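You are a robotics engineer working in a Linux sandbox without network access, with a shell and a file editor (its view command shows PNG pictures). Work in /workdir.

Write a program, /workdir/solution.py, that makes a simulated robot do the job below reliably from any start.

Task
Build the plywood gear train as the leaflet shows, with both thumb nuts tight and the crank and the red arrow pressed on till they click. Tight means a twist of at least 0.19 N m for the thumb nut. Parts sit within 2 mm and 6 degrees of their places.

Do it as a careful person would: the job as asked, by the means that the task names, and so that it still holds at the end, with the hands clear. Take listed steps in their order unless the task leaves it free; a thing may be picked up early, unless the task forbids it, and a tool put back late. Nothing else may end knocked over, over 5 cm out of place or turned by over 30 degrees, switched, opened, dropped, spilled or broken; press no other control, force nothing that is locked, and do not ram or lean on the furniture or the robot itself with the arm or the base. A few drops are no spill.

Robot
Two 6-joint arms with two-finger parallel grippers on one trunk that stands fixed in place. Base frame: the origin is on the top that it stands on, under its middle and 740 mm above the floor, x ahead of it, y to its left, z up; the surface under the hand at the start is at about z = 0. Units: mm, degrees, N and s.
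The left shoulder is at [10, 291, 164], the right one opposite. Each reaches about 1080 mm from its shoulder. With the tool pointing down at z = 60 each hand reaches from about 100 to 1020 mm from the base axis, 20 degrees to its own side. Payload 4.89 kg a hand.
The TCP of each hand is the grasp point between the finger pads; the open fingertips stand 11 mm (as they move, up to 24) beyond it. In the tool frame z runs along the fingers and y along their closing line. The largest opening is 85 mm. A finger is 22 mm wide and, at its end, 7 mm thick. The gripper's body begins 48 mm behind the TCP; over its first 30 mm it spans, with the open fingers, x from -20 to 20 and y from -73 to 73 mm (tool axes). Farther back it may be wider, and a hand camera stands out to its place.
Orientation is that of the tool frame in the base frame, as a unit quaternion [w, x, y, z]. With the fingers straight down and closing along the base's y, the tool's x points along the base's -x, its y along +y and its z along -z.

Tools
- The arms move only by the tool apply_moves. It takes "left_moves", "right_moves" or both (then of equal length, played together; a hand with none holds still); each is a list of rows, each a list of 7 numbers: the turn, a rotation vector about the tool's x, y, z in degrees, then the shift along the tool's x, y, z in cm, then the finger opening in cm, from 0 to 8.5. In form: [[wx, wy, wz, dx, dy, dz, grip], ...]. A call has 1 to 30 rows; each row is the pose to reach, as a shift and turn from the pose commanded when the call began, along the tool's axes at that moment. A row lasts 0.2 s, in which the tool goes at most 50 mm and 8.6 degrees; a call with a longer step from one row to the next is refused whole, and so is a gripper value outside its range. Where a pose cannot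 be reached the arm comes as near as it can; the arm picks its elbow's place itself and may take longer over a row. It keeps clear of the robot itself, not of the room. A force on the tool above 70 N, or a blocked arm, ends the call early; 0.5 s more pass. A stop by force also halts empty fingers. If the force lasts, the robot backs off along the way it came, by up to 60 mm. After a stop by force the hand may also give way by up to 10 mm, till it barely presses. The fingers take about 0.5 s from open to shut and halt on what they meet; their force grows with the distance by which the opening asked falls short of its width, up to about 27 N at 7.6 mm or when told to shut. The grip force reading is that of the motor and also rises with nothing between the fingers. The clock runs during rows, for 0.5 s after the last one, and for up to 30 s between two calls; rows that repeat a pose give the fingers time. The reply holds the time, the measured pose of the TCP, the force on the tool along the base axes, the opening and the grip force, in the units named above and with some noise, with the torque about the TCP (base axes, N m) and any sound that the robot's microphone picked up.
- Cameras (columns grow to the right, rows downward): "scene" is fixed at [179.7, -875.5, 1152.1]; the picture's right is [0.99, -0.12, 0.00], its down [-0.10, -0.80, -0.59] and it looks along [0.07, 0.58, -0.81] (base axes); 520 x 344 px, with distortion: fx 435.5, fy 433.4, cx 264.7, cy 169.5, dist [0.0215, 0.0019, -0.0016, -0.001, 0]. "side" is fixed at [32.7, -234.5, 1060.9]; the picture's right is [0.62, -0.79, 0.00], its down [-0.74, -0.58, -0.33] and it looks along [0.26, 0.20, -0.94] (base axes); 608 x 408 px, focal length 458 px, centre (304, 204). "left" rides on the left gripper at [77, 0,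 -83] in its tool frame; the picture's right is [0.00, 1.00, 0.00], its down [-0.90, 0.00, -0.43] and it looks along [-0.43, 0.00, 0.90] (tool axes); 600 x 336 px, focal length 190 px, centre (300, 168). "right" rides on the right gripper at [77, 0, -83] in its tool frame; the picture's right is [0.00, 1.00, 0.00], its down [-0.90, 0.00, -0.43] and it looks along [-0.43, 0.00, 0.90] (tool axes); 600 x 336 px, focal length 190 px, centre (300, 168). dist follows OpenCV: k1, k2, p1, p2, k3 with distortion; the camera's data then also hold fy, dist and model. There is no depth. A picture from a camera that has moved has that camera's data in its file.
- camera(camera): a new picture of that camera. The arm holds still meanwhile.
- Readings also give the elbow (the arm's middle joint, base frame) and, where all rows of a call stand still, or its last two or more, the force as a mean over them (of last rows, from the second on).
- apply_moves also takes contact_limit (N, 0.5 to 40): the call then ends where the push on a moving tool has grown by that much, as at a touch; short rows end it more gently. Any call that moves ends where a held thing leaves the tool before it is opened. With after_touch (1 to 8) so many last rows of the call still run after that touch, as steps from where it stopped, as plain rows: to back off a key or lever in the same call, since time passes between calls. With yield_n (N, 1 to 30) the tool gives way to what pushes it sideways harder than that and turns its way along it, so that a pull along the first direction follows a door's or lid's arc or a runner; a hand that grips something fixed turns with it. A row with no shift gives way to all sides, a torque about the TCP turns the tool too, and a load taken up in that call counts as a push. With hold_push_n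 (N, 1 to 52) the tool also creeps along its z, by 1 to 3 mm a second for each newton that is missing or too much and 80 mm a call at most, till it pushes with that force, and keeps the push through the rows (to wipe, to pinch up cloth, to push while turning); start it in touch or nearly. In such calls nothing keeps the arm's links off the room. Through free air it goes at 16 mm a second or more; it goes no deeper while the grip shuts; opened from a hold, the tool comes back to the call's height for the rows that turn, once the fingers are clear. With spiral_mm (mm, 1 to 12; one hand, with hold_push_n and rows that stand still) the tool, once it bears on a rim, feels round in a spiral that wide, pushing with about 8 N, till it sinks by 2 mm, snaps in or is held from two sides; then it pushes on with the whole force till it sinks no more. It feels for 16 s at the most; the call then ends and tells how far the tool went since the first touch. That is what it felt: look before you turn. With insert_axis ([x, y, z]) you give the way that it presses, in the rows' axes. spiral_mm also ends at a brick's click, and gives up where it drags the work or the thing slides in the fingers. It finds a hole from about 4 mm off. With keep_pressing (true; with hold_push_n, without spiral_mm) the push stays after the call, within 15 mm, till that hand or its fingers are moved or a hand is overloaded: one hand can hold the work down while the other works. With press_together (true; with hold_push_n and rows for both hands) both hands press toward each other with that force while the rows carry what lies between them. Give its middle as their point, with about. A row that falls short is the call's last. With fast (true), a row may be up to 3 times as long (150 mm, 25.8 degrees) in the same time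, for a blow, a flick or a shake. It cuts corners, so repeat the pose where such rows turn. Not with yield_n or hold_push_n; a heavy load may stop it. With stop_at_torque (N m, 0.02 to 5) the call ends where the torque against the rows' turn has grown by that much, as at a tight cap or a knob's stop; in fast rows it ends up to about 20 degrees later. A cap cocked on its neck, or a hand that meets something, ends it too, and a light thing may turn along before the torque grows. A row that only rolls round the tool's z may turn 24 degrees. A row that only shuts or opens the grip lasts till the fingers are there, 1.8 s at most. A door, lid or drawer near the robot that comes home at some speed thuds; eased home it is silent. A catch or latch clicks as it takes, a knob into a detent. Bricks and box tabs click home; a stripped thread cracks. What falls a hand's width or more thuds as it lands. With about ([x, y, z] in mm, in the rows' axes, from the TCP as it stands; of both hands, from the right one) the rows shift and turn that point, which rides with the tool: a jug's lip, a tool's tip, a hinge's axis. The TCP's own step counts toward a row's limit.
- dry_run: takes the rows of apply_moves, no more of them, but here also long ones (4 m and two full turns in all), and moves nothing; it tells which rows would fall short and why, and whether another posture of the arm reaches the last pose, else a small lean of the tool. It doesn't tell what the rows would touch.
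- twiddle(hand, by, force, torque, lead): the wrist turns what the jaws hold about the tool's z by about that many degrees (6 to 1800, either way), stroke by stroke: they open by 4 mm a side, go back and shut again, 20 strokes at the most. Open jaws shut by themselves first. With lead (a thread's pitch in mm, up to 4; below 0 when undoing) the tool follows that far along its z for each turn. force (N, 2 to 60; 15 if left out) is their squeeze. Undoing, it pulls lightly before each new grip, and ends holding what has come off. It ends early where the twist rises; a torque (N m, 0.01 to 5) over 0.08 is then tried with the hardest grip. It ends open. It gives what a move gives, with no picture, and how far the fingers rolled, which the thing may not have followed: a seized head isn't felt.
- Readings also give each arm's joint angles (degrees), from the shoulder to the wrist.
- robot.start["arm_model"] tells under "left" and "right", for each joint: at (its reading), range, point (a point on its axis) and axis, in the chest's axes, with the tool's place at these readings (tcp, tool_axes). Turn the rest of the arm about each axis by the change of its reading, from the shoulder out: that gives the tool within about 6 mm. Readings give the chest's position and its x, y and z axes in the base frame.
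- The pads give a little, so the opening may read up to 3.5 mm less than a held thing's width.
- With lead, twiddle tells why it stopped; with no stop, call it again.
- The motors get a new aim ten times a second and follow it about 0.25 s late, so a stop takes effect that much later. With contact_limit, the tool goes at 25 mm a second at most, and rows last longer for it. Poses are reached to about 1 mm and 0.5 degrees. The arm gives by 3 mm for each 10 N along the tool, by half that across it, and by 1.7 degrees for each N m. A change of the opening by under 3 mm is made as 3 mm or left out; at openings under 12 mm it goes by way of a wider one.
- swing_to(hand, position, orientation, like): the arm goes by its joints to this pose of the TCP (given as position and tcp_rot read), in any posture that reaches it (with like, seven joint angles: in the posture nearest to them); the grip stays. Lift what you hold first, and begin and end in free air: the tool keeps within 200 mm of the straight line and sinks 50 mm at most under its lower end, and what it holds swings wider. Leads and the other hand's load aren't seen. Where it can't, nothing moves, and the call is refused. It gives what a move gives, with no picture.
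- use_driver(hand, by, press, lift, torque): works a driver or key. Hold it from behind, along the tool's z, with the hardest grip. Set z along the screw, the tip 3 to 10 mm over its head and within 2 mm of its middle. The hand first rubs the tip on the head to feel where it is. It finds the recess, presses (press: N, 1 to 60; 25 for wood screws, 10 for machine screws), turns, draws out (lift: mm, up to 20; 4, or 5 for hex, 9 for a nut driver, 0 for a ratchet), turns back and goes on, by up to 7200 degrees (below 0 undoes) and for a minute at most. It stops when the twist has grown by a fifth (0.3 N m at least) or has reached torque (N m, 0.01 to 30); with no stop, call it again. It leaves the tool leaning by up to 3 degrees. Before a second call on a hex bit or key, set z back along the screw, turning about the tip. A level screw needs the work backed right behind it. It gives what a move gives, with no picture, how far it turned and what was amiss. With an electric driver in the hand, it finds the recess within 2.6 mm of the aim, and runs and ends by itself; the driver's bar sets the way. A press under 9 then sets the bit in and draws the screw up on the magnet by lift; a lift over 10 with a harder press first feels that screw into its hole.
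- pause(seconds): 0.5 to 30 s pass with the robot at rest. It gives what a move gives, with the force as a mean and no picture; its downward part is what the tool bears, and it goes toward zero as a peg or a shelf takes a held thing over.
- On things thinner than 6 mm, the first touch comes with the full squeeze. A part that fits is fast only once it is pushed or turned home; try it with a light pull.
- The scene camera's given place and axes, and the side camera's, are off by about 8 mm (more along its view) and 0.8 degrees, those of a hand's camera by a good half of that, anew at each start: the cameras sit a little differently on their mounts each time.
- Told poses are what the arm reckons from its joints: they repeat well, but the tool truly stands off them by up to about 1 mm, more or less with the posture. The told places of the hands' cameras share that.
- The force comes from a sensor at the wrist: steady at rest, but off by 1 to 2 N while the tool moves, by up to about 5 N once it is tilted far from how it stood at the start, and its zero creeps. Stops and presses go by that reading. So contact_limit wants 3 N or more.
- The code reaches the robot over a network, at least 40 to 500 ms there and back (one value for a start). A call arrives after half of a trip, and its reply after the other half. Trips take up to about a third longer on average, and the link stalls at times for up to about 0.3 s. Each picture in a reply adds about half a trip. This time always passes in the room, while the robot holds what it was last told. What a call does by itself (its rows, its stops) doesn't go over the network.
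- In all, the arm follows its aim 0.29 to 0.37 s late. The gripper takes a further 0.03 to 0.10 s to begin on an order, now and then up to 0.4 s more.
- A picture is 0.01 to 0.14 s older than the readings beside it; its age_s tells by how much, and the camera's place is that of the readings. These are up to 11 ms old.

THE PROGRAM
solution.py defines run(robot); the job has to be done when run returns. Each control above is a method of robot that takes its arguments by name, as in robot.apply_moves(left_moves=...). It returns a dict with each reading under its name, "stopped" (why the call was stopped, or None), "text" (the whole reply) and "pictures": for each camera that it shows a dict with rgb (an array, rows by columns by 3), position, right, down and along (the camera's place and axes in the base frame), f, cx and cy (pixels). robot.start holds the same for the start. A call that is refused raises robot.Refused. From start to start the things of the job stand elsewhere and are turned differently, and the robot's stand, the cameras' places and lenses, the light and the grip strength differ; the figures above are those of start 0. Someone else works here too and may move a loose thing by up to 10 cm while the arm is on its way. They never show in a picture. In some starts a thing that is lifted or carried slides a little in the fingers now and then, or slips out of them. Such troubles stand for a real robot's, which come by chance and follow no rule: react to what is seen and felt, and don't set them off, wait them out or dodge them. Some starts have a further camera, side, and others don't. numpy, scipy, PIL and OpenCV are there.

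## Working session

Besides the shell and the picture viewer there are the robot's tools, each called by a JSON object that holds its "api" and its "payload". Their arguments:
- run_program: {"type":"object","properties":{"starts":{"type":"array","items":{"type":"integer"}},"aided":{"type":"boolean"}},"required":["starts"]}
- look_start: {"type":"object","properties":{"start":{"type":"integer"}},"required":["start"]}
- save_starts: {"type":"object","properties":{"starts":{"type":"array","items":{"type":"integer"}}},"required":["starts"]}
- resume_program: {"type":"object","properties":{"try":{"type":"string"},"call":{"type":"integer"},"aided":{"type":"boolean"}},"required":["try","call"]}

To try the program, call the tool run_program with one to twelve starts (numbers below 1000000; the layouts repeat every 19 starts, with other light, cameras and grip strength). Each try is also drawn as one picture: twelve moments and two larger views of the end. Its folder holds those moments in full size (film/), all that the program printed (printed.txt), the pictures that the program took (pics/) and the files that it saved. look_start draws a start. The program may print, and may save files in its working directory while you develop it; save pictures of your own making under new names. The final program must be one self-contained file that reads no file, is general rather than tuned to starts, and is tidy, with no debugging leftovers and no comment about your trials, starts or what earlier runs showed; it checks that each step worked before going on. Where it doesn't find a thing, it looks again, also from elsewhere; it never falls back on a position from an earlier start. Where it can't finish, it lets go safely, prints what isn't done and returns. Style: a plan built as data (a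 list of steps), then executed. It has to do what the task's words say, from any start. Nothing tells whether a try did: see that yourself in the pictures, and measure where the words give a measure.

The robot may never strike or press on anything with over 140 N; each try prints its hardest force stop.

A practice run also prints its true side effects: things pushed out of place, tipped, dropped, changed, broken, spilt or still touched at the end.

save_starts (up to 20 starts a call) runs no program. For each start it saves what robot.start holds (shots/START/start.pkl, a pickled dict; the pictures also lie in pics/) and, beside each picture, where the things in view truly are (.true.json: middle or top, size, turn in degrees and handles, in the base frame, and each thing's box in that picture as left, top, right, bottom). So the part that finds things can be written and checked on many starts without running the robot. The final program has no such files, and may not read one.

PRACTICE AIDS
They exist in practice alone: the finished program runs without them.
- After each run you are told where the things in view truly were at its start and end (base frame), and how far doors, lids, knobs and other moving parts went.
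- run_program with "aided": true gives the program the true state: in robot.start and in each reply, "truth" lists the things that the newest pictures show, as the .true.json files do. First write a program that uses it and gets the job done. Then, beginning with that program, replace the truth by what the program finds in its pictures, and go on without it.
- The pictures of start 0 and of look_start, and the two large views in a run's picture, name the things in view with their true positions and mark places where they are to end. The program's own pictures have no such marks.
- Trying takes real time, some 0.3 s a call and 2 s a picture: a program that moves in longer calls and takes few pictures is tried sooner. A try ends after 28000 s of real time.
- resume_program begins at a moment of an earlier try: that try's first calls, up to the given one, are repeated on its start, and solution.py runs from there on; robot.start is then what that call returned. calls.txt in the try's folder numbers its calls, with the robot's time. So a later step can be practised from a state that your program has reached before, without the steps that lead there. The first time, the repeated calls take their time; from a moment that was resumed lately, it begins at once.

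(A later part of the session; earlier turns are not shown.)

```bash
cd /workdir && wc -l src/*.py dev/*.py && cat src/a_geometry.py src/b_shapes.py
```

```text
   163 src/a_geometry.py
   350 src/b_shapes.py
   174 src/c_arm.py
   228 src/d_vision.py
   181 src/d_vision2.py
   169 src/e_rig.py
   227 src/f_bench.py
   220 src/g_grasps.py
   319 src/h_skills.py
    39 src/i_plan.py
     9 dev/build.py
     7 dev/c1.py
    13 dev/c2.py
    33 dev/c3.py
    22 dev/c4.py
    10 dev/c5.py
    41 dev/c6.py
    19 dev/c7.py
     7 dev/c8.py
    20 dev/c9.py
    13 dev/crops.py
    23 dev/d1.py
    56 dev/data.py
     7 dev/ed.py
    37 dev/ex_base.py
     9 dev/f1.py
    23 dev/fake.py
    20 dev/k1.py
    28 dev/k2.py
    13 dev/leaf.py
    35 dev/m1.py
    25 dev/m2.py
    57 dev/m3.py
    17 dev/m4.py
    13 dev/mk.py
    45 dev/p1.py
     6 dev/q1.py
    11 dev/q10.py
    33 dev/q2.py
     6 dev/q3.py
    35 dev/q4.py
    11 dev/q5.py
    10 dev/q6.py
     4 dev/q7.py
    11 dev/q8.py
    41 dev/q9.py
    15 dev/r1.py
    35 dev/rv.py
    22 dev/s1.py
    18 dev/s2.py
    91 dev/shape0.py
   108 dev/spy.py
    44 dev/t1.py
    69 dev/t2.py
    12 dev/truths.py
     8 dev/up.py
    11 dev/x_torque.py
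  3273 total
import contextlib
import functools
import itertools
import math
from dataclasses import dataclass

import cv2
import numpy as np
from scipy.spatial.transform import Rotation

# ----------------------------------------------------------------------------
# Geometry. Lengths are in mm, angles in degrees, poses are 4 x 4 matrices.
# ----------------------------------------------------------------------------

X, Y, Z = np.eye(3)


def unit(v):
    v = np.asarray(v, float)
    return v / (np.linalg.norm(v, axis=-1, keepdims=True) + 1e-12)


def norm(v):
    return float(np.linalg.norm(v))


def wrap(angle, period=360.0):
    return (angle + period / 2) % period - period / 2


def heading(v):
    return math.degrees(math.atan2(v[1], v[0]))


def toward(angle):
    return np.array([math.cos(math.radians(angle)), math.sin(math.radians(angle)), 0.0])


def between(a, b):
    return math.degrees(math.acos(np.clip(unit(a) @ unit(b), -1, 1)))


def shift(*offset):
    pose = np.eye(4)
    pose[:3, 3] = np.ravel(offset)
    return pose


def turn(vector):
    """The pose turned by a rotation vector."""
    pose = np.eye(4)
    pose[:3, :3] = cv2.Rodrigues(np.radians(np.asarray(vector, float)))[0]
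    return pose


def turn_of(pose):
    return Rotation.from_matrix(pose[:3, :3]).as_rotvec(degrees=True)


def about(point, vector):
    return shift(point) @ turn(vector) @ shift(-np.asarray(point))


def nudge(six):
    """A pose from three shifts and a rotation vector."""
    pose = turn(six[3:])
    pose[:3, 3] = six[:3]
    return pose


def flat(x, y, z, yaw):
    return nudge([x, y, z, 0, 0, yaw])


def frame(x, y, z, origin):
    """The rigid pose nearest to these axes."""
    pose = shift(origin)
    left, _, right = np.linalg.svd(np.column_stack([x, y, z]))
    pose[:3, :3] = left @ right
    return pose


def rigid(pose):
    return frame(*pose[:3].T)


def inverse(pose):
    back = np.eye(4)
    back[:3, :3] = pose[:3, :3].T
    back[:3, 3] = -pose[:3, :3].T @ pose[:3, 3]
    return back


def apply(pose, points):
    return np.asarray(points, float) @ pose[:3, :3].T + pose[:3, 3]


def yaw_of(pose):
    return heading(pose[:3, 0])


def tilt_of(pose):
    return between(pose[:3, 2], Z)


def off_level(pose):
    """The tilt from upright or from upside down."""
    return abs(wrap(tilt_of(pose), 180))


def aligning(a, b):
    """The rotation vector of the shortest turn from direction a to direction b."""
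    axis = np.cross(a, b)
    if norm(axis) < 1e-6:
        axis = np.cross(a, X if abs(a[0]) < 0.9 else Y)
    return unit(axis) * between(a, b)


@dataclass
class Solid:
    """A box, or a cylinder along z, given by its middle pose and its half sizes."""
    pose: np.ndarray
    half: np.ndarray
    round: bool = False

    def moved(self, pose):
        return Solid(pose @ self.pose, self.half, self.round)

    def distance(self, points):
        x, y, z = (np.abs(points @ axis - self.pose[:3, 3] @ axis) for axis in self.pose[:3, :3].T)
        beyond = [np.sqrt(x * x + y * y) - self.half[0]] if self.round else [x - self.half[0], y - self.half[1]]
        beyond.append(z - self.half[2])
        outside = np.sqrt(sum(np.maximum(part, 0) ** 2 for part in beyond))
        return outside + np.minimum(functools.reduce(np.maximum, beyond), 0)

    def corners(self, grow):
        """Points whose hull is the solid, grown a little, in its own frame."""
        ring = [toward(a)[:2] for a in range(0, 360, 30)] if self.round else itertools.product((-1, 1), repeat=2)
        return np.array([(x, y, z) for x, y in ring for z in (-1, 1)]) * (self.half + grow)

    def hides(self, eye, points, grow):
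        """Which points lie behind this solid, seen from the eye."""
        origin = (eye - self.pose[:3, 3]) @ self.pose[:3, :3]
        ray = (points - eye) @ self.pose[:3, :3] + 1e-9
        half = self.half + grow
        a, b = (-half - origin) / ray, (half - origin) / ray
        enter, leave = np.minimum(a, b).max(1), np.maximum(a, b).min(1)
        if self.round:
            square = (ray[:, :2] ** 2).sum(1)
            middle = -(ray[:, :2] @ origin[:2]) / square
            chord = middle ** 2 - (origin[:2] @ origin[:2] - half[0] ** 2) / square
            reach = np.where(chord > 0, np.sqrt(np.abs(chord)), -1.0)
            enter, leave = np.maximum(enter, middle - reach), np.minimum(leave, middle + reach)
        return (enter < leave) & (enter < 1) & (leave > 0)


def box(x0, x1, y0, y1, z0, z1):
    low, high = np.array([x0, y0, z0], float), np.array([x1, y1, z1], float)
    return Solid(shift((low + high) / 2), np.abs(high - low) / 2)


def cylinder(radius, z0, z1, x=0.0, y=0.0):
    return Solid(shift(x, y, (z0 + z1) / 2), np.array([radius, radius, (z1 - z0) / 2], float), True)


# ----------------------------------------------------------------------------
# The kit. A part's frame lies on its underside, on its axis; the base's x runs
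# away from the end that its white arrow points to.
# ----------------------------------------------------------------------------

PLATE_TOP = 20.0
WASHER_TOP = 21.8
BRIDGE_SEAT = 56.0
NUT_SEAT = 62.0
SHOULDER = 79.8
SQUARE_TOP = 90.8
BOARD_TOP = 16.0
CRADLE_TOP = 25.0
AXLES = (-63.9, -21.3, 21.3, 63.9)
AXLE_TOPS = (46.0, 62.0, 62.0, 58.5)
POSTS = (-111.9, 111.9)
POST_TOP = 74.0
PAINTS = {      # log(red / green) and log(blue / green) of a pale and a deep shade, and the spread round them
    "red": ((0.62, -0.1), (1.3, -0.2), 0.22), "blue": ((-0.3, 0.3), (-0.6, 0.6), 0.2),
    "yellow": ((0.08, -0.7), (0.27, -1.3), 0.22), "brass": ((-0.03, -0.47), (0.22, -1.1), 0.23),
    "green": ((-0.38, -0.33), (-0.55, -0.5), 0.12), "brown": ((0.28, -0.25), (0.42, -0.48), 0.11),
    "wood": ((0.01, -0.15), (0.16, -0.32), 0.1), "black": ((-0.04, -0.02), (0.03, 0), 0.15),
    "white": ((0, 0), (0.05, -0.08), 0.1), "grey": ((0, 0), (0.01, -0.01), 0.09),
    "paper": ((0.02, -0.04), (0.2, -0.3), 0.14), "mat": ((-0.18, -0.08), (-0.31, -0.14), 0.09),
}


def circle(radius, x=0.0, y=0.0, corners=24):
    angle = np.arange(corners) * 2 * np.pi / corners
    return np.column_stack([x + radius * np.cos(angle), y + radius * np.sin(angle)])


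def oblong(hx, hy, corner=0.0):
    return np.array([(sx * (hx - corner), sy * (hy - corner)) + corner * toward(start + a)[:2]
                     for sx, sy, start in ((1, 1, 0), (-1, 1, 90), (-1, -1, 180), (1, -1, 270))
                     for a in ((0, 30, 60, 90) if corner else (0,))])


def cog(teeth, flank, phase):
    """A wheel's outline; the flank lists (radius, half width) from a tooth's root to its tip."""
    tooth = [(r, -w) for r, w in flank] + flank[::-1]
    return np.array([r * toward(phase + k * 360 / teeth + math.degrees(math.asin(w / r)))[:2]
                     for k in range(teeth) for r, w in tooth])


SMALL_WHEEL = cog(10, [(11.4, 2.2), (15.0, 2.2), (17.5, 0.65)], 0)
BIG_WHEEL = cog(18, [(23.3, 2.65), (27.0, 2.15), (29.45, 0.68)], 10)


def cosines(eyes, points, normals):
    """How squarely each eye looks at each point's face."""
    squares = (eyes ** 2).sum(1)[:, None] - 2 * eyes @ points.T + (points ** 2).sum(1)
    return (eyes @ normals.T - (points * normals).sum(1)) / np.sqrt(squares + 1e-6)


class Shape:
    """What a camera can see of a thing: sharp edges, round walls, painted spots, and its bulk."""

    def __init__(self, spacing=2.0):
        self.spacing = spacing
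        self.edges = np.zeros((0, 13))
        self.walls = np.zeros((0, 5))
        self.spots = {}
        self.solids = []

    def line(self, a, b, face, other):
        """An edge, seen where one of the two faces that meet at it is."""
        a, b = np.asarray(a, float), np.asarray(b, float)
        count = max(1, round(norm(b - a) / self.spacing))
        rows = [np.r_[a + (b - a) * (k + 0.5) / count, unit(b - a), face, other, norm(b - a) / count]
                for k in range(count)]
        self.edges = np.vstack([self.edges, rows])

    def rim(self, outline, z, face=Z, walled=False, closed=True):
        corners = np.column_stack([outline, np.full(len(outline), z)])
        for a, b in zip(corners, np.roll(corners, -1, 0) if closed else corners[1:]):
            self.line(a, b, face, np.cross(unit(b - a), Z) if walled else face)

    def wall(self, radius, z0, z1, x=0.0, y=0.0):
        """A round wall, whose outline depends on the eye."""
        count = max(2, round((z1 - z0) / self.spacing))
        rows = [(x, y, z0 + (z1 - z0) * (k + 0.5) / count, radius, (z1 - z0) / count) for k in range(count)]
        self.walls = np.vstack([self.walls, rows])

    def paint(self, colour, points, normals, area):
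        rows = np.column_stack([points, np.broadcast_to(normals, np.shape(points)),
                                np.full(len(points), area / len(points))])
        self.spots[colour] = np.vstack([self.spots.get(colour, np.zeros((0, 7))), rows])

    def paint_ring(self, colour, inner, outer, z, face=Z, y=0.0):
        k = np.arange(24)
        radius = np.sqrt(inner ** 2 + (outer ** 2 - inner ** 2) * (k + 0.5) / len(k))
        points = np.column_stack([radius * np.cos(2.4 * k), y + radius * np.sin(2.4 * k), np.full(len(k), z)])
        self.paint(colour, points, face, np.pi * (outer ** 2 - inner ** 2))

    def paint_wall(self, colour, radius, z0, z1, y=0.0):
        k = np.arange(24)
        normals = np.column_stack([np.cos(2.4 * k), np.sin(2.4 * k), np.zeros(len(k))])
        points = normals * radius + np.outer(z0 + (z1 - z0) * (k + 0.5) / len(k), Z) + y * Y
        self.paint(colour, points, normals, 2 * np.pi * radius * (z1 - z0))

    def paint_patch(self, colour, xs, ys, z, face=Z):
        points = [(x, y, z) for x in np.linspace(*xs) for y in np.linspace(*ys)]
        self.paint(colour, np.array(points), face, (xs[1] - xs[0]) * (ys[1] - ys[0]))

    def drum(self, colour, radius, height, hole):
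        self.wall(radius, 0, height)
        self.paint_wall(colour, radius, 0, height)
        self.solids.append(cylinder(radius, 0, height))
        for z, face in ((0, -Z), (height, Z)):
            self.rim(circle(radius), z, face, walled=True)
            self.rim(hole, z, face)
            self.paint_ring(colour, norm(hole[0]), radius, z, face)

    def wheel(self, colour, outline, z0, covered=3.5):
        radii = np.hypot(*outline.T)
        self.solids.append(cylinder(radii.max(), z0, z0 + 6))
        for z, face, inner in ((z0, -Z, 3.5), (z0 + 6, Z, covered)):
            self.rim(outline, z, face)
            self.paint_ring(colour, inner, radii.min() + 1.5, z, face)

    def shaft(self, shoulder, foot):
        top = shoulder + 11
        self.wall(7, foot, shoulder - 1.4)
        self.paint_wall("wood", 7, foot, shoulder)
        self.rim(circle(7, corners=16), shoulder - 1.4, walled=True)
        self.rim(oblong(3.1, 3.95), top)
        for sx, sy in itertools.product((-1, 1), repeat=2):
            self.line((4 * sx, 3.95 * sy, shoulder), (4 * sx, 3.95 * sy, top - 1), sx * X, sy * Y)
        self.solids += [cylinder(7, foot, shoulder - 1), box(-4, 4, -4, 4, shoulder - 1, top - 0.5)]

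    def outline(self, eyes, step=1):
        """For each eye in the shape's frame: edge points, their directions and their seen lengths."""
        edges = self.edges[::step]
        points, along = (np.broadcast_to(edges[:, k:k + 3], (len(eyes), len(edges), 3)) for k in (0, 3))
        facing = np.maximum(*(cosines(eyes, edges[:, :3], edges[:, k:k + 3]) for k in (6, 9)))
        parts = [(points, along, (facing > 0.12) * edges[:, 12] * step)]
        offset = eyes[:, None, :2] - self.walls[:, :2]
        radius, far = self.walls[:, 3], np.linalg.norm(offset, axis=2) + 1e-6
        for side in (-1, 1):
            angle = np.arctan2(offset[..., 1], offset[..., 0]) + side * np.arccos(np.minimum(1, radius / far))
            points = self.walls[:, :3] + radius[:, None] * np.stack([np.cos(angle), np.sin(angle), 0 * angle], 2)
            parts.append((points, np.broadcast_to(Z, points.shape), (far > 2 * radius) * self.walls[:, 4]))
        return [np.concatenate(column, 1) for column in zip(*parts)]

    def hull(self):
        """Points on the outside of the bulk."""
        points = []
        for solid in self.solids:
            hx, hy, hz = solid.half
            ring = circle(hx, corners=16) if solid.round else [
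                (x, y) for x in np.linspace(-hx, hx, 2 + int(hx / 6)) for y in (-hy, hy)]
            levels = np.linspace(-hz, hz, 2 + int(hz / 8))
            points.append(apply(solid.pose, [(x, y, z) for x, y in ring for z in levels]))
        return np.vstack(points)


def ring_shape(colour, radius, height):
    shape = Shape()
    shape.drum(colour, radius, height, circle(3.55, corners=10))
    return shape


def nut_shape():
    """A disc that stands on a collar."""
    shape = Shape()
    shape.wall(12.6, 3.2, 11.3)
    shape.paint_wall("brass", 12.6, 2.5, 12)
    shape.rim(circle(7.2, corners=16), 0, -Z, walled=True)
    for z, edge, face in ((0, 3.2, -Z), (12, 11.3, Z)):
        shape.rim(circle(12.6), edge, face, walled=True)
        shape.rim(circle(3.7, corners=10), z, face)
        shape.paint_ring("brass", 3.7, 12.6, z, face)
    shape.solids += [cylinder(12.6, 2.5, 12), cylinder(7.2, 0, 2.5)]
    return shape


def shaft_gear_shape(colour, outline, shoulder):
    shape = Shape(2.5)
    shape.wheel(colour, outline, 0, covered=7.5)
    shape.rim(circle(3.2, corners=10), 0, -Z)
    shape.shaft(shoulder, 6)
    return shape


def square_shape():
    """The end of a shaft, from its shoulder up."""
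    shape = Shape(1.2)
    shape.shaft(0, -8)
    return shape


def double_gear_shape():
    shape = Shape(3.0)
    shape.wheel("wood", BIG_WHEEL, 0, covered=17)
    shape.wheel("yellow", SMALL_WHEEL, 9)
    shape.spots["yellow"] = shape.spots["yellow"][shape.spots["yellow"][:, 5] > 0]
    shape.rim(circle(3.1, corners=10), 0, -Z)
    shape.rim(circle(3.1, corners=10), 15)
    return shape


def pointer_shape(colour, outline):
    """A hub with a square hole and a flat arm that points along -y."""
    shape = Shape()
    shape.drum(colour, 11, 12, oblong(4, 4))
    shape.edges = shape.edges[(shape.edges[:, 2] > 0) | (shape.edges[:, 1] > outline[0][1] + 0.5)]
    for z, face in ((0, -Z), (6, Z)):
        shape.rim(np.array(outline, float), z, face, walled=True, closed=False)
        shape.paint_patch(colour, (-3, 3, 2), (-27, -12, 5), z, face)
    return shape


def arrow_shape():
    shape = pointer_shape("red", [(-4, -10.2), (-4, -20), (-8, -20), (0, -33.2), (8, -20), (4, -20), (4, -10.2)])
    shape.solids += [box(-4, 4, -29, -10, 0, 6), box(-7, 7, -23, -20, 0, 6), box(-1, 1, -33, -29, 0, 6)]
    return shape


def crank_shape():
    shape = pointer_shape("brown", [(-6, -9.2), (-6, -24.6), (-7, -28), (-5, -33), (0, -35),
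                                    (5, -33), (7, -28), (6, -24.6), (6, -9.2)])
    shape.wall(6, 6, 21, y=-28)
    shape.rim(circle(6, y=-28, corners=14), 21, walled=True)
    shape.paint_ring("brown", 0, 6, 22, y=-28)
    shape.paint_wall("brown", 6, 6, 22, y=-28)
    shape.solids += [box(-6, 6, -34, -10, 0, 6), cylinder(6, 6, 21.5, y=-28)]
    return shape


def bridge_shape():
    shape = Shape(3.5)
    bosses = (POSTS[0], AXLES[0], AXLES[3], POSTS[1])
    side = [POSTS[0] * X + 14 * toward(a) for a in np.linspace(180, 308, 9)]
    for x in bosses[1:3]:
        side += [x * X + 14 * toward(a) for a in np.linspace(232, 308, 6)]
    side += [POSTS[1] * X + 14 * toward(a) for a in np.linspace(232, 360, 9)[:-1]]
    outline = np.vstack([side, -np.array(side)])[:, :2]
    for z, face in ((0, -Z), (6, Z)):
        shape.rim(outline, z, face)
        shape.paint_patch("wood", (-120, 120, 17), (-9, 9, 2), z, face)
        for x in AXLES + POSTS:
            shape.rim(circle(7.3 if x in bosses[1:3] else 3.2, x, corners=10), z, face)
    shape.solids += [box(-126, 126, -11, 11, 0, 6)] + [cylinder(14, 0, 6, x) for x in bosses]
    return shape


def base_shape():
    shape = Shape(4.0)
    shape.rim(oblong(133, 45, 8), PLATE_TOP)
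    shape.solids.append(box(-133, 133, -45, 45, 0, PLATE_TOP))
    shape.paint_patch("brown", (-126, 126, 12), (-24, 38, 4), PLATE_TOP)
    shape.paint_patch("white", (-78, -46, 5), (-36, -34, 2), PLATE_TOP)
    shape.spacing = 2.5
    shape.rim(np.array([(-85.3, -35), (-71.3, -41.5), (-71.3, -37.5), (-43.8, -37.5),
                        (-43.8, -32.5), (-71.3, -32.5), (-71.3, -28.5)]), PLATE_TOP)
    for x in AXLES:
        shape.rim(circle(6.95, x, corners=16), WASHER_TOP)
    shape.spacing = 4.0
    for x, top in zip(AXLES + POSTS, AXLE_TOPS + (POST_TOP, POST_TOP)):
        shape.wall(2.9, WASHER_TOP + 2, top - 2, x)
        shape.solids.append(cylinder(3, PLATE_TOP, top, x))
    return shape


def board_shape(hx, hy, cradle=False):
    shape = Shape(8.0)
    shape.rim(oblong(hx, hy, 6), BOARD_TOP)
    shape.paint_patch("grey", (8 - hx, hx - 8, 8), (8 - hy, hy - 8, 6), BOARD_TOP)
    shape.solids.append(box(-hx, hx, -hy, hy, 0, BOARD_TOP))
    if cradle:
        shape.solids += [box(x - 4, x + 4, 45, 79, BOARD_TOP, CRADLE_TOP + 4) for x in (-39, 39)]
    return shape


def leaflet_shape():
    """The sheet leans back along y from its lower edge, on a stand."""
    shape = Shape(10.0)
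    lean = shift(0, 0, 5) @ turn([60.2, 0, 0])
    corners = apply(lean, [(-210, 0, 0), (210, 0, 0), (210, 297, 0), (-210, 297, 0)])
    for a, b in zip(corners, np.roll(corners, -1, 0)):
        shape.line(a, b, lean[:3, 2], lean[:3, 2])
    spots = [(x, y, 0) for x in np.linspace(-200, 200, 12) for y in (8, 30, 100)]
    shape.paint("paper", apply(lean, spots), Z, 400 * 50)
    around = [(x, -10, 0) for x in np.linspace(-200, 200, 12)]
    around += [(x, y, 0) for x in (-250, -235, -220, 220, 235, 250) for y in (5, 15)]
    shape.paint("mat", np.array(around), Z, 400 * 50)
    shape.solids += [box(-210, 210, 0, 297, -4, 0).moved(lean), box(-150, 150, 70, 193, 0, 130)]
    return shape


@dataclass(eq=False)
class Kind:
    """A kind of thing: its shape, its symmetry and where the fingers take it."""
    name: str
    shape: Shape
    period: float = 360.0       # it looks the same after this turn about z; 0 if it is round
    reversible: bool = False    # it is the same upside down
    width: float = 0.0          # across the grip
    zone: tuple = (0.0, 0.0)    # the heights at which the pads may bear
    closings: tuple = tuple(range(0, 360, 15))
    yaws: tuple = ()            # of a thing that only ever stands upright, from and to

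    def __post_init__(self):
        self.hull = self.shape.hull()
        self.height = self.hull[:, 2].max()
        self.middle = (self.hull.min(0) + self.hull.max(0)) / 2
        self.radius = np.linalg.norm(self.hull - self.middle, axis=1).max()
        self.colour = next(colour for colour in PAINTS if colour in self.shape.spots)
        spots = self.shape.spots[self.colour]
        self.patch = spots[:, :3]
        self.patch_height = np.average(spots[:, 2], weights=spots[:, 6] * (0.3 + spots[:, 5]).clip(0))
        self.patch_size = 0.55 * math.sqrt(spots[:, 6] @ (0.15 + 0.85 * spots[:, 5]).clip(0))
        flips = [np.eye(4), about(self.height / 2 * Z, 180 * X)][:1 + self.reversible]
        self.twins = np.array([turn(spin * Z) @ flip for flip in flips for spin in np.arange(0, 360, self.period or 15)])


@dataclass(eq=False)
class Thing:
    """A thing on the table."""
    kind: Kind
    pose: np.ndarray

    @property
    def middle(self):
        return apply(self.pose, self.kind.middle)

    def solids(self):
        return [solid.moved(self.pose) for solid in self.kind.shape.solids]


BASE = Kind("base", base_shape(), yaws=(0, 360))
LEAFLET = Kind("leaflet", leaflet_shape(), yaws=(-115, -65))
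GEAR_BOARD = Kind("gear board", board_shape(125, 90), 180, yaws=(0, 180))
BRIDGE_BOARD = Kind("bridge board", board_shape(135, 90, cradle=True), 180, yaws=(0, 180))
SHORT_SPACER = Kind("short spacer", ring_shape("green", 10, 9), 0, True, 20, (0, 9))
TALL_SPACER = Kind("tall spacer", ring_shape("white", 10, 18), 0, True, 20, (0, 18))
SLEEVE = Kind("pillar sleeve", ring_shape("black", 9, 36), 0, True, 18, (0, 36))
NUT = Kind("thumb nut", nut_shape(), 0, False, 25.4, (3, 11.5))
PINION = Kind("drive pinion", shaft_gear_shape("yellow", SMALL_WHEEL, 58), 180, False, 14, (8, 56))
OUTPUT_GEAR = Kind("output gear", shaft_gear_shape("blue", BIG_WHEEL, 40), 180, False, 14, (8, 38))
DOUBLE_GEAR = Kind("double gear", double_gear_shape(), 180, False, 33.7, (9, 15), tuple(range(18, 360, 36)))
BRIDGE = Kind("bridge plate", bridge_shape(), 180, True, 22.2, (0, 6), (90, 270))
CRANK = Kind("crank", crank_shape(), 360, False, 22, (0, 12))
ARROW = Kind("arrow", arrow_shape(), 360, False, 22, (0, 12))
SQUARE = Kind("square", square_shape())
TOOTH = {PINION: 36, OUTPUT_GEAR: 20}       # the turn from tooth to tooth of the gears that end in a square
GEARS = (PINION, DOUBLE_GEAR, OUTPUT_GEAR)
```

```bash
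cd /workdir && cat src/c_arm.py src/d_vision.py
```

```text
# ----------------------------------------------------------------------------
# The arms: their kinematics and their bulk.
# ----------------------------------------------------------------------------

UPPER_ARM, FOREARM, ARM_OFFSET, WRIST_LINK, TOOL_LENGTH = 425.0, 392.0, 134.0, 100.0, 242.0
CAMERA_MOUNT = frame(Y, (-0.9026, 0, -0.4305), (-0.4305, 0, 0.9026), (77, 0, -83))
OPEN = 85.0
CAUTION = 5.0       # kept between a hand and its own arm; it grows where the robot stops a hand short
HAND_BULK = np.array([(0, -69, -50, 35), (0, 69, -50, 35), (0, -44, 2, 34), (0, 44, 2, 34),
                      (88, 0, -102, 35), (-21, 0, -99, 64)], float)     # as the robot reckons it against itself


def tip_reach(opening):
    """How far the fingertips stand beyond the TCP; they swing on a link as they shut."""
    return math.sqrt(57.5 ** 2 - (opening / 2 - 5.7) ** 2) - 33.35


def pointing_down(position, camera_side, lean=0.0):
    """A tool pose with its camera toward that heading; a positive lean puts the fingers under it."""
    return shift(position) @ turn(camera_side * Z) @ turn((180 - lean) * Y) @ turn(180 * Z)


def finger_solids(opening):
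    tip, y = tip_reach(opening), opening / 2
    solids = [box(-20, 20, -40, 40, -110, -48)]
    for s in (-1, 1):
        solids += [box(-11, 11, s * y, s * (y + 9), tip - 44, tip),
                   box(-18, 18, s * (y - 1), s * (y + 32), tip - 90, tip - 40)]
    return solids


def hand_balls(opening):
    """Balls (x, y, z, radius) in the tool's frame that cover the gripper and its camera."""
    tip, y = tip_reach(opening), opening / 2
    balls = [(x, s * (y + out), tip - back, 0) for s in (-1, 1) for x in (-11, -4, 4, 11)
             for back, out in ((0, 0), (0, 7), (6, 0), (9, 8.5), (18, 0), (18, 9), (28, 9))]
    for s in (-1, 1):
        balls += [(x, s * (y + out), tip - 50, 13) for x in (-8, 8) for out in (8, 24)]
        balls += [(0, s * (y + 20), tip - 72, 25), (0, s * 52, -78, 27), (0, s * 16, -68, 25)]
    balls += [(0, 0, -115, 50), (0, 0, -160, 46), (-42, 0, -104, 34), (80, 0, -101, 30), (55, 0, -122, 22)]
    return np.array(balls, float)


def placed(poses, balls):
    """The balls in each of the poses."""
    centres = balls[:, :3] @ poses[:, :3, :3].transpose(0, 2, 1) + poses[:, None, :3, 3]
    return np.concatenate([centres, np.broadcast_to(balls[:, 3:], centres.shape[:2] + (1,))], 2)


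def ball_gaps(a, b):
    """For each pose, the least gap between two sets of balls."""
    apart = np.sqrt(sum((a[:, :, None, k] - b[:, None, :, k]) ** 2 for k in range(3)))
    return (apart - a[:, :, None, 3] - b[:, None, :, 3]).min((1, 2))


def solid_gaps(balls, solids, table=True):
    """For each pose, the least gap between its balls and the table or the solids."""
    gaps = (balls[..., 2] - balls[..., 3]).min(1) if table else np.full(len(balls), np.inf)
    centres, radii = np.ascontiguousarray(balls[..., :3]), balls[..., 3]
    low = np.array([(centres[..., k] - radii).min() for k in range(3)]) - 20
    high = np.array([(centres[..., k] + radii).max() for k in range(3)]) + 20
    for solid in solids:
        extent = np.abs(solid.pose[:3, :3]) @ solid.half
        if (solid.pose[:3, 3] + extent > low).all() and (solid.pose[:3, 3] - extent < high).all():
            gaps = np.minimum(gaps, (solid.distance(centres) - radii).min(1))
    return gaps


class Arm:
    """One arm. The sums are those of the right arm; the left one is its mirror image."""

    def __init__(self, name, start):
        model = start["arm_model"][name]
        self.name = name
        self.side = 1 if name == "left" else -1
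        self.mirror = np.array([1.0, -self.side, 1.0])
        self.root = np.array(model["point"][0]) + start["chest position"]
        self.limits = np.delete(np.array(model["range"]), 2, 0) + (3, -3)
        self.home = pointing_down((330, self.root[1] + 80 * self.side, 260), 180 + 20 * self.side)
        self.front = np.array([330.0, 250 * self.side, 0])
        self.mount = CAMERA_MOUNT
        self.cast = np.zeros(2)
        self.load, self.hold, self.origin = None, np.eye(4), None
        self.caution = CAUTION
        self.read(start)
        self.aim, self.grip = self.pose, min(OPEN, self.opening)

    def read(self, reply):
        w, x, y, z = reply[self.name + "_tcp_rot"]
        self.pose = shift(reply[self.name + "_position"])
        self.pose[:3, :3] = Rotation.from_quat([x, y, z, w]).as_matrix()
        self.opening = reply[self.name + "_width"]
        self.squeeze = reply[self.name + "_finger_force"]
        self.force = np.array(reply[self.name + "_force"])

    @property
    def facing(self):
        """The heading of the side of the hand that has the camera."""
        return heading(self.pose[:3, 0])

    def _plane(self, wrists):
        """The arm's swing, and the directions along and across its plane."""
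        away = (wrists - self.root) * self.mirror
        far = np.maximum(np.hypot(away[:, 0], away[:, 1]), ARM_OFFSET)
        swing = np.arctan2(away[:, 1], away[:, 0]) - np.arcsin(ARM_OFFSET / far)
        ahead = np.column_stack([np.cos(swing), np.sin(swing), 0 * swing])
        return swing, ahead, np.cross(Z, ahead)

    def wrist_coordinates(self, poses):
        """The wrist's place, its link's slope and its last two joints, for each tool pose."""
        wrists = poses[:, :3, 3] - TOOL_LENGTH * poses[:, :3, 2]
        _, ahead, across = self._plane(wrists)
        x, z = poses[:, :3, 0] * self.mirror, poses[:, :3, 2] * self.mirror
        link = unit(np.cross(z, across))
        angles = [np.arctan2((link * ahead).sum(1), link[:, 2]), np.arccos((z * across).sum(1).clip(-1, 1)),
                  np.arctan2((np.cross(x, link) * z).sum(1), -(link * x).sum(1))]
        return np.column_stack([wrists, *np.degrees(angles)])

    def poses_at(self, coordinates):
        _, ahead, across = self._plane(coordinates[:, :3])
        slope, bend, roll = np.radians(coordinates[:, 3:]).T[..., None]
        link = ahead * np.sin(slope) + Z * np.cos(slope)
        z = across * np.cos(bend) + np.cross(across, link) * np.sin(bend)
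        x = -link * np.cos(roll) - np.cross(z, link) * np.sin(roll)
        x, z = x * self.mirror, z * self.mirror
        poses = np.tile(np.eye(4), (len(x), 1, 1))
        poses[:, :3] = np.stack([x, np.cross(z, x), z, coordinates[:, :3] + TOOL_LENGTH * z], 2)
        return poses

    def posture(self, poses):
        """Joint angles, whether they can be had, and balls that cover the links, for each pose."""
        coordinates = self.wrist_coordinates(poses)
        swing, ahead, across = self._plane(coordinates[:, :3])
        slope = np.radians(coordinates[:, 3:4])
        link = ahead * np.sin(slope) + Z * np.cos(slope)
        wrist = (coordinates[:, :3] - self.root) * self.mirror
        end = wrist - WRIST_LINK * link - ARM_OFFSET * across
        out, up = (end * ahead).sum(1), end[:, 2]
        cosine = (out ** 2 + up ** 2 - UPPER_ARM ** 2 - FOREARM ** 2) / (2 * UPPER_ARM * FOREARM)
        bend = np.arccos(cosine.clip(-1, 1))
        lift = np.arctan2(out, up) - np.arctan2(FOREARM * np.sin(bend), UPPER_ARM + FOREARM * np.cos(bend))
        joints = np.column_stack([np.degrees([swing, lift, bend, lift + bend - slope[:, 0] + np.pi / 2]).T,
                                  coordinates[:, 4:]])
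        possible = ((joints >= self.limits[:, 0]) & (joints <= self.limits[:, 1])).all(1)
        possible &= (np.abs(joints[:, 2] - 89) < 69) & (np.abs(joints[:, 4] - 90) < 38) & (out > 30)
        possible &= (joints[:, 1] > -49.5) | (np.abs(joints[:, 0] + 60.5) > 24.5)      # the elbow and the mast
        elbow = UPPER_ARM * (ahead * np.sin(lift)[:, None] + Z * np.cos(lift)[:, None])
        z = poses[:, :3, 2] * self.mirror
        balls = [(0 * end - Z * down, radius) for down, radius in ((150, 78), (105, 68), (55, 63), (0, 63))]
        balls += [(across * y, 63) for y in (50, 100, 150)]
        balls += [(across * 138 + elbow * k, 53) for k in np.linspace(0.14, 1, 8)]
        balls += [(elbow + across * y, 60) for y in (80, 20)]
        balls += [(elbow + (end - elbow) * k + across * 7, 42) for k in np.linspace(0.15, 1, 8)]
        balls += [(end + across * y, 44) for y in (-10, 65, 130)]
        balls += [(wrist - link * 50, 42), (wrist, 46), (wrist - z * 20, 44), (wrist + z * 45, 42)]
        return joints, possible, np.stack([np.column_stack([centre * self.mirror + self.root,
                                                            np.full(len(end), radius)])
                                           for centre, radius in balls], 1)

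    def balls(self):
        """The whole arm as it stands."""
        pose = self.pose[None]
        return np.concatenate([self.posture(pose)[2], placed(pose, hand_balls(self.opening)[::-1][:27])], 1)

    def reaches(self, poses, load, other, solids, daring):
        """Which poses the arm can take, clear of itself and the other arm, and with its links clear of the solids."""
        _, possible, links = self.posture(poses)
        hand = placed(poses, np.vstack([HAND_BULK, load[::5] + (0, 0, 0, 15)]))
        return (possible & (ball_gaps(hand, links[:, :15]) > self.caution - daring)
                & (ball_gaps(links[:, 26:], links[:, :13]) > 30)
                & (ball_gaps(np.concatenate([links[:, 9:], hand], 1), other) > 20)
                & (solid_gaps(links[:, 15:], solids) > 15))


# ----------------------------------------------------------------------------
# Seeing: shapes are laid over the hand cameras' pictures and moved till they fit.
# ----------------------------------------------------------------------------

GAMMA = 2.0                             # edges lie truest in linear light
FLAT = (30, 30, 0.3, 0.1, 0.1, 20)      # how far a fit may move a pose: x, y, z and the three turns
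LYING = (30, 30, 1, 20, 20, 20)
FREE = (30, 30, 10, 20, 20, 20)


def ramp(value, low, high):
    return np.clip((value - low) / (high - low), 0, 1)


def sample(image, pixels, mode=cv2.INTER_LINEAR):
    return cv2.remap(image, pixels.astype("f4"), None, mode, borderMode=cv2.BORDER_CONSTANT)


class View:
    """A picture from a hand's camera, with the parts of the robot that may be in it."""

    def __init__(self, picture, arm, other):
        told = frame(picture["right"], picture["down"], picture["along"], picture["position"])
        self.arm = arm
        self.tool = told @ inverse(CAMERA_MOUNT)
        self.tool[:3, 3] = arm.pose[:3, 3]
        self.fingers = [solid.moved(self.tool) for solid in finger_solids(arm.opening)]
        self.links = np.vstack([arm.balls()[0, :24], other.balls()[0]])
        self.rgb = np.asarray(picture["rgb"])
        self.size = np.array(self.rgb.shape[1::-1])
        self.f, self.centre = picture["f"], np.array([picture["cx"], picture["cy"]]) - 0.5

    @property
    def camera(self):
        return self.tool @ self.arm.mount

    def pixels(self, local):
        """Where points, given in the camera's frame, fall in the picture."""
        return local[..., :2] / np.maximum(local[..., 2:], 1e-3) * self.f + self.centre

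    def project(self, points):
        return self.pixels(apply(inverse(self.camera), points))

    def ground(self, pixels, z):
        """Where the rays through the pixels reach that height."""
        camera = self.camera
        rays = np.concatenate([(pixels - self.centre) / self.f, np.ones(pixels.shape[:-1] + (1,))], -1)
        rays = rays @ camera[:3, :3].T
        return camera[:3, 3] + rays * ((z - camera[2, 3]) / np.minimum(rays[..., 2], -1e-3))[..., None]

    def sees(self, points, solids=(), grow=1.5):
        """Which points are in the picture and hidden neither by the robot nor by the solids."""
        eye, pixels = self.camera[:3, 3], self.project(points)
        seen = ((pixels > 1) & (pixels < self.size - 2)).all(1)
        rays, toward_links = points - eye, self.links[:, :3] - eye
        along = np.clip(unit(rays) @ toward_links.T, 0, np.linalg.norm(rays, axis=1)[:, None])
        closest = (toward_links ** 2).sum(1) - 2 * along * (unit(rays) @ toward_links.T) + along ** 2
        seen &= (closest > self.links[:, 3] ** 2).all(1)
        for solid in self.fingers:
            seen &= ~solid.hides(eye, points, 1.5)
        for solid in solids:
            seen &= ~solid.hides(eye, points, grow)
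        return seen

    @functools.lru_cache(maxsize=4)
    def colours(self):
        """Each pixel's brightness, and its logs of red and of blue over green."""
        smooth = cv2.GaussianBlur(self.rgb.astype("f4"), (0, 0), 0.6)
        logs = np.log(smooth + 6)
        return smooth.mean(2), logs[..., ::2] - logs[..., 1:2]

    @functools.lru_cache(maxsize=10)
    def gradients(self):
        """The slopes of each colour along the rows and the columns, and the slope of a faint edge."""
        linear = cv2.GaussianBlur((self.rgb.astype("f4") + 8) ** GAMMA, (0, 0), 0.6)
        level = cv2.blur(linear, (9, 9)) ** (1 / GAMMA)
        faint = (2.3 + 0.09 * level.mean(2, keepdims=True)) * GAMMA * level ** (GAMMA - 1)
        return [image.round().astype("i2") for image in (cv2.Scharr(linear, -1, 1, 0) / 32,
                                                         cv2.Scharr(linear, -1, 0, 1) / 32, faint)]

    def paint(self, colour):
        """How well each pixel agrees with the colour, from 0 to 1."""
        light, chroma = self.colours()
        pale, deep, spread = map(np.float32, PAINTS[colour])
        off = chroma - np.float32(self.arm.cast) - pale
        off -= np.clip(off @ (deep - pale) / norm(deep - pale) ** 2, 0, 1)[..., None] * (deep - pale)
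        agreement = 1 / (1 + ((off ** 2).sum(2) / spread ** 2) ** 2)
        if colour in ("white", "grey", "wood", "brass", "yellow"):
            agreement = np.maximum(agreement, ramp(light, 215, 238) * (0.9 if colour in ("white", "wood") else 0.6))
        if colour in ("white", "black"):
            window = 1 + 2 * round(32 * self.f / max(self.camera[2, 3], 130))
            contrast = light / (cv2.medianBlur(light.astype("u1"), window) + 1.0)
            agreement *= ramp(contrast, 0.95, 1.2) if colour == "white" else ramp(contrast, 0.9, 0.65)
        return agreement.astype("f4")

    @functools.lru_cache(maxsize=6)
    def edge_maps(self):
        """For eight directions, stacked: how clear an edge of that direction is near each pixel."""
        *slopes, faint = self.gradients()
        gx, gy = (slope / faint.astype("f4") for slope in slopes)
        xx, xy, yy = (gx * gx).sum(2), (gx * gy).sum(2), (gy * gy).sum(2)
        maps = []
        for c, s, _ in (np.float32(toward(22.5 * k)) for k in range(8)):
            across = np.maximum(xx * s * s - 2 * xy * c * s + yy * c * c, 0)
            clarity = across / (across + 1) * (across / (xx + yy + 1e-6)) ** 3
            maps.append(np.maximum(clarity, 1.2 * cv2.GaussianBlur(clarity, (0, 0), 2)).astype("f2"))
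        return np.array(maps)

    def open_pixels(self, solids):
        """Where in the picture the table is hidden neither by the robot nor by the solids."""
        pixels = np.dstack(np.meshgrid(*(np.arange(1.5, size, 4) for size in self.size)))
        seen = self.sees(self.ground(pixels, 0).reshape(-1, 3), solids).reshape(pixels.shape[:2])
        return cv2.resize(seen.astype("f4"), tuple(self.size))

    def nearest_edges(self, pixels, normals, width):
        """How far along each normal the picture's nearest matching edge lies, and how clear it is."""
        steps = np.arange(-round(5 * width + 2), round(5 * width + 2) + 1) / 2
        lines = pixels[:, None] + steps[:, None] * normals[:, None]
        *slopes, faint = self.gradients()
        faint = sample(faint, pixels[:, None]) + 1e-3
        gx, gy = (sample(slope, lines, cv2.INTER_CUBIC) / faint for slope in slopes)
        across = ((gx * normals[:, :1, None] + gy * normals[:, 1:, None]) ** 2).sum(2)
        strength = np.sqrt(across)
        peaks = (strength[:, 1:-1] >= strength[:, :-2]) & (strength[:, 1:-1] >= strength[:, 2:])
        clarity = strength / (strength + 1) * (across / ((gx ** 2 + gy ** 2).sum(2) + 1e-6)) ** 2
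        clarity = clarity[:, 1:-1] * peaks
        best, rows = (clarity * np.exp(-0.5 * (steps[1:-1] / width) ** 2)).argmax(1), np.arange(len(pixels))
        a, b, c = (strength[rows, best + k] for k in range(3))
        finer = 0.25 * (a - c) / np.minimum(a - 2 * b + c, -1e-6) * peaks[rows, best]
        return steps[best + 1] + finer, clarity[rows, best]

    def compare(self, kind, pose, solids, width):
        """The kind's seen edge points, how their places in the picture change as they move, their
        offsets from the picture's edges, and the trust in these."""
        camera = self.camera
        eye = apply(inverse(pose), camera[:3, 3])
        points, along, lengths = (column[0] for column in kind.shape.outline(eye[None]))
        seen = lengths > 0
        for solid in kind.shape.solids:
            seen &= ~solid.hides(eye, points, -0.7)
        points, along = apply(pose, points[seen]), along[seen] @ pose[:3, :3].T
        seen = self.sees(points, solids)
        if not seen.any():
            return np.zeros((0, 3)), np.zeros((0, 3)), np.zeros(0), np.zeros(0)
        points, along = points[seen], along[seen]
        local = apply(inverse(camera), points)
        pixels = self.pixels(local)
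        normals = unit(self.project(points + 0.1 * along) - pixels)[:, ::-1] * (1, -1)
        offsets, clarity = self.nearest_edges(pixels, normals, width)
        pulls = np.column_stack([normals, -(normals * local[:, :2]).sum(1) / local[:, 2]]) * self.f / local[:, 2:]
        return points, pulls @ camera[:3, :3].T, offsets, clarity / (1 + (offsets / (0.6 * width)) ** 2)


def leverage(axes, points, pulls):
    """How shifts along and turns about the axes move the points in the picture."""
    points, pulls = apply(inverse(axes), points), pulls @ axes[:3, :3]
    return np.hstack([pulls, np.radians(np.cross(points, pulls))])


def near(solids, place, reach):
    return [solid for solid in solids if solid.distance(place) < reach]


def fit(kind, start, views, solids=(), spread=FREE, widths=(3, 2, 1.5, 1, 1), axes=None):
    """Moves a pose till the kind's edges lie on the pictures'. Returns it with the share that do."""
    middle = apply(start, kind.middle)
    axes = shift(middle) if axes is None else axes
    solids = near(solids, middle, kind.radius + 90)
    stiffness = np.diag(1 / np.square(spread))
    change, pose = np.zeros(6), start
    for width in widths:
        points, pulls, offsets, trust = map(np.concatenate, zip(*(view.compare(kind, pose, solids, width)
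                                                                  for view in views)))
        if len(trust) < 10:
            return start, 0.0
        rows = leverage(shift(axes[:3, :3] @ change[:3]) @ axes, points, pulls)
        change += np.linalg.solve(rows.T * trust @ rows + stiffness, rows.T @ (trust * offsets) - stiffness @ change)
        pose = axes @ nudge(change) @ inverse(axes) @ start
    return rigid(pose), float(trust.mean())


def calibrate(arms, pose, close, far):
    """Fits the base's pose together with the way that each camera sits on its mount: first to the
    close pictures, then to the far ones too. Returns the pose and how well the poorer camera agrees."""
    stiffness = np.diag(1 / np.square([30, 30, 20] + [4, 4, 6, 0.5, 0.5, 0.3] * 2))
    change, start = np.zeros(15), pose
    stages = [(close, width) for width in (10, 10, 8, 8, 6, 5, 4, 3, 2, 1.5)]
    for views, width in stages + [(close + far, width) for width in (3, 2, 2, 1.5, 1, 1)]:
        normal, right_side, support = stiffness.copy(), -stiffness @ change, {arm: [0] for arm in arms}
        for view in views:
            points, pulls, offsets, trust = view.compare(BASE, pose, (), width)
            rows = np.hstack([leverage(shift(pose[:3, 3]), points, pulls)[:, [0, 1, 5]],
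                              *(-leverage(view.camera, points, pulls) * (view.arm is arm) for arm in arms)])
            normal += rows.T * trust @ rows / width ** 2
            right_side += rows.T @ (trust * offsets) / width ** 2
            support[view.arm].extend(trust)
        change += np.linalg.solve(normal, right_side)
        pose = shift(*change[:2], 0) @ start @ turn(change[2] * Z)
        for arm, six in zip(arms, change[3:].reshape(2, 6)):
            arm.mount = CAMERA_MOUNT @ nudge(six)
    return pose, min(np.mean(trust) for trust in support.values())


def colour_cast(view):
    """How far the camera's colours are off, judged by the mat."""
    table = np.array([(x, y, 0) for x in range(130, 480, 10) for y in range(-450, 550, 10)], float)
    chroma = sample(view.colours()[1], view.project(table[view.sees(table)])[None])[0]
    green = np.array([-0.22, -0.18])
    for spread in (0.25, 0.15, 0.1, 0.1):
        green = np.median(chroma[np.linalg.norm(chroma - green, axis=1) < spread], axis=0)
    return green - (-0.28, -0.125)


def left_edge(views):
    """Where the green mat ends on the left, at the wall."""
    ys = np.arange(450.0, 1000.0, 4)
    edges = []
    for view, x in itertools.product(views, range(150, 500, 50)):
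        points = np.column_stack([np.full(len(ys), x), ys, 0 * ys])
        green, seen = -sample(view.colours()[1], view.project(points)[None])[0, :, 0], view.sees(points)
        step = np.r_[-np.ones(6), np.ones(6)]
        drop = np.convolve(green, step, "same") * (np.convolve(seen, np.abs(step), "same") == len(step))
        if drop.max() > 0.6:
            edges.append(ys[drop.argmax()])
    return float(np.median(edges)) if len(edges) > 2 else None
```

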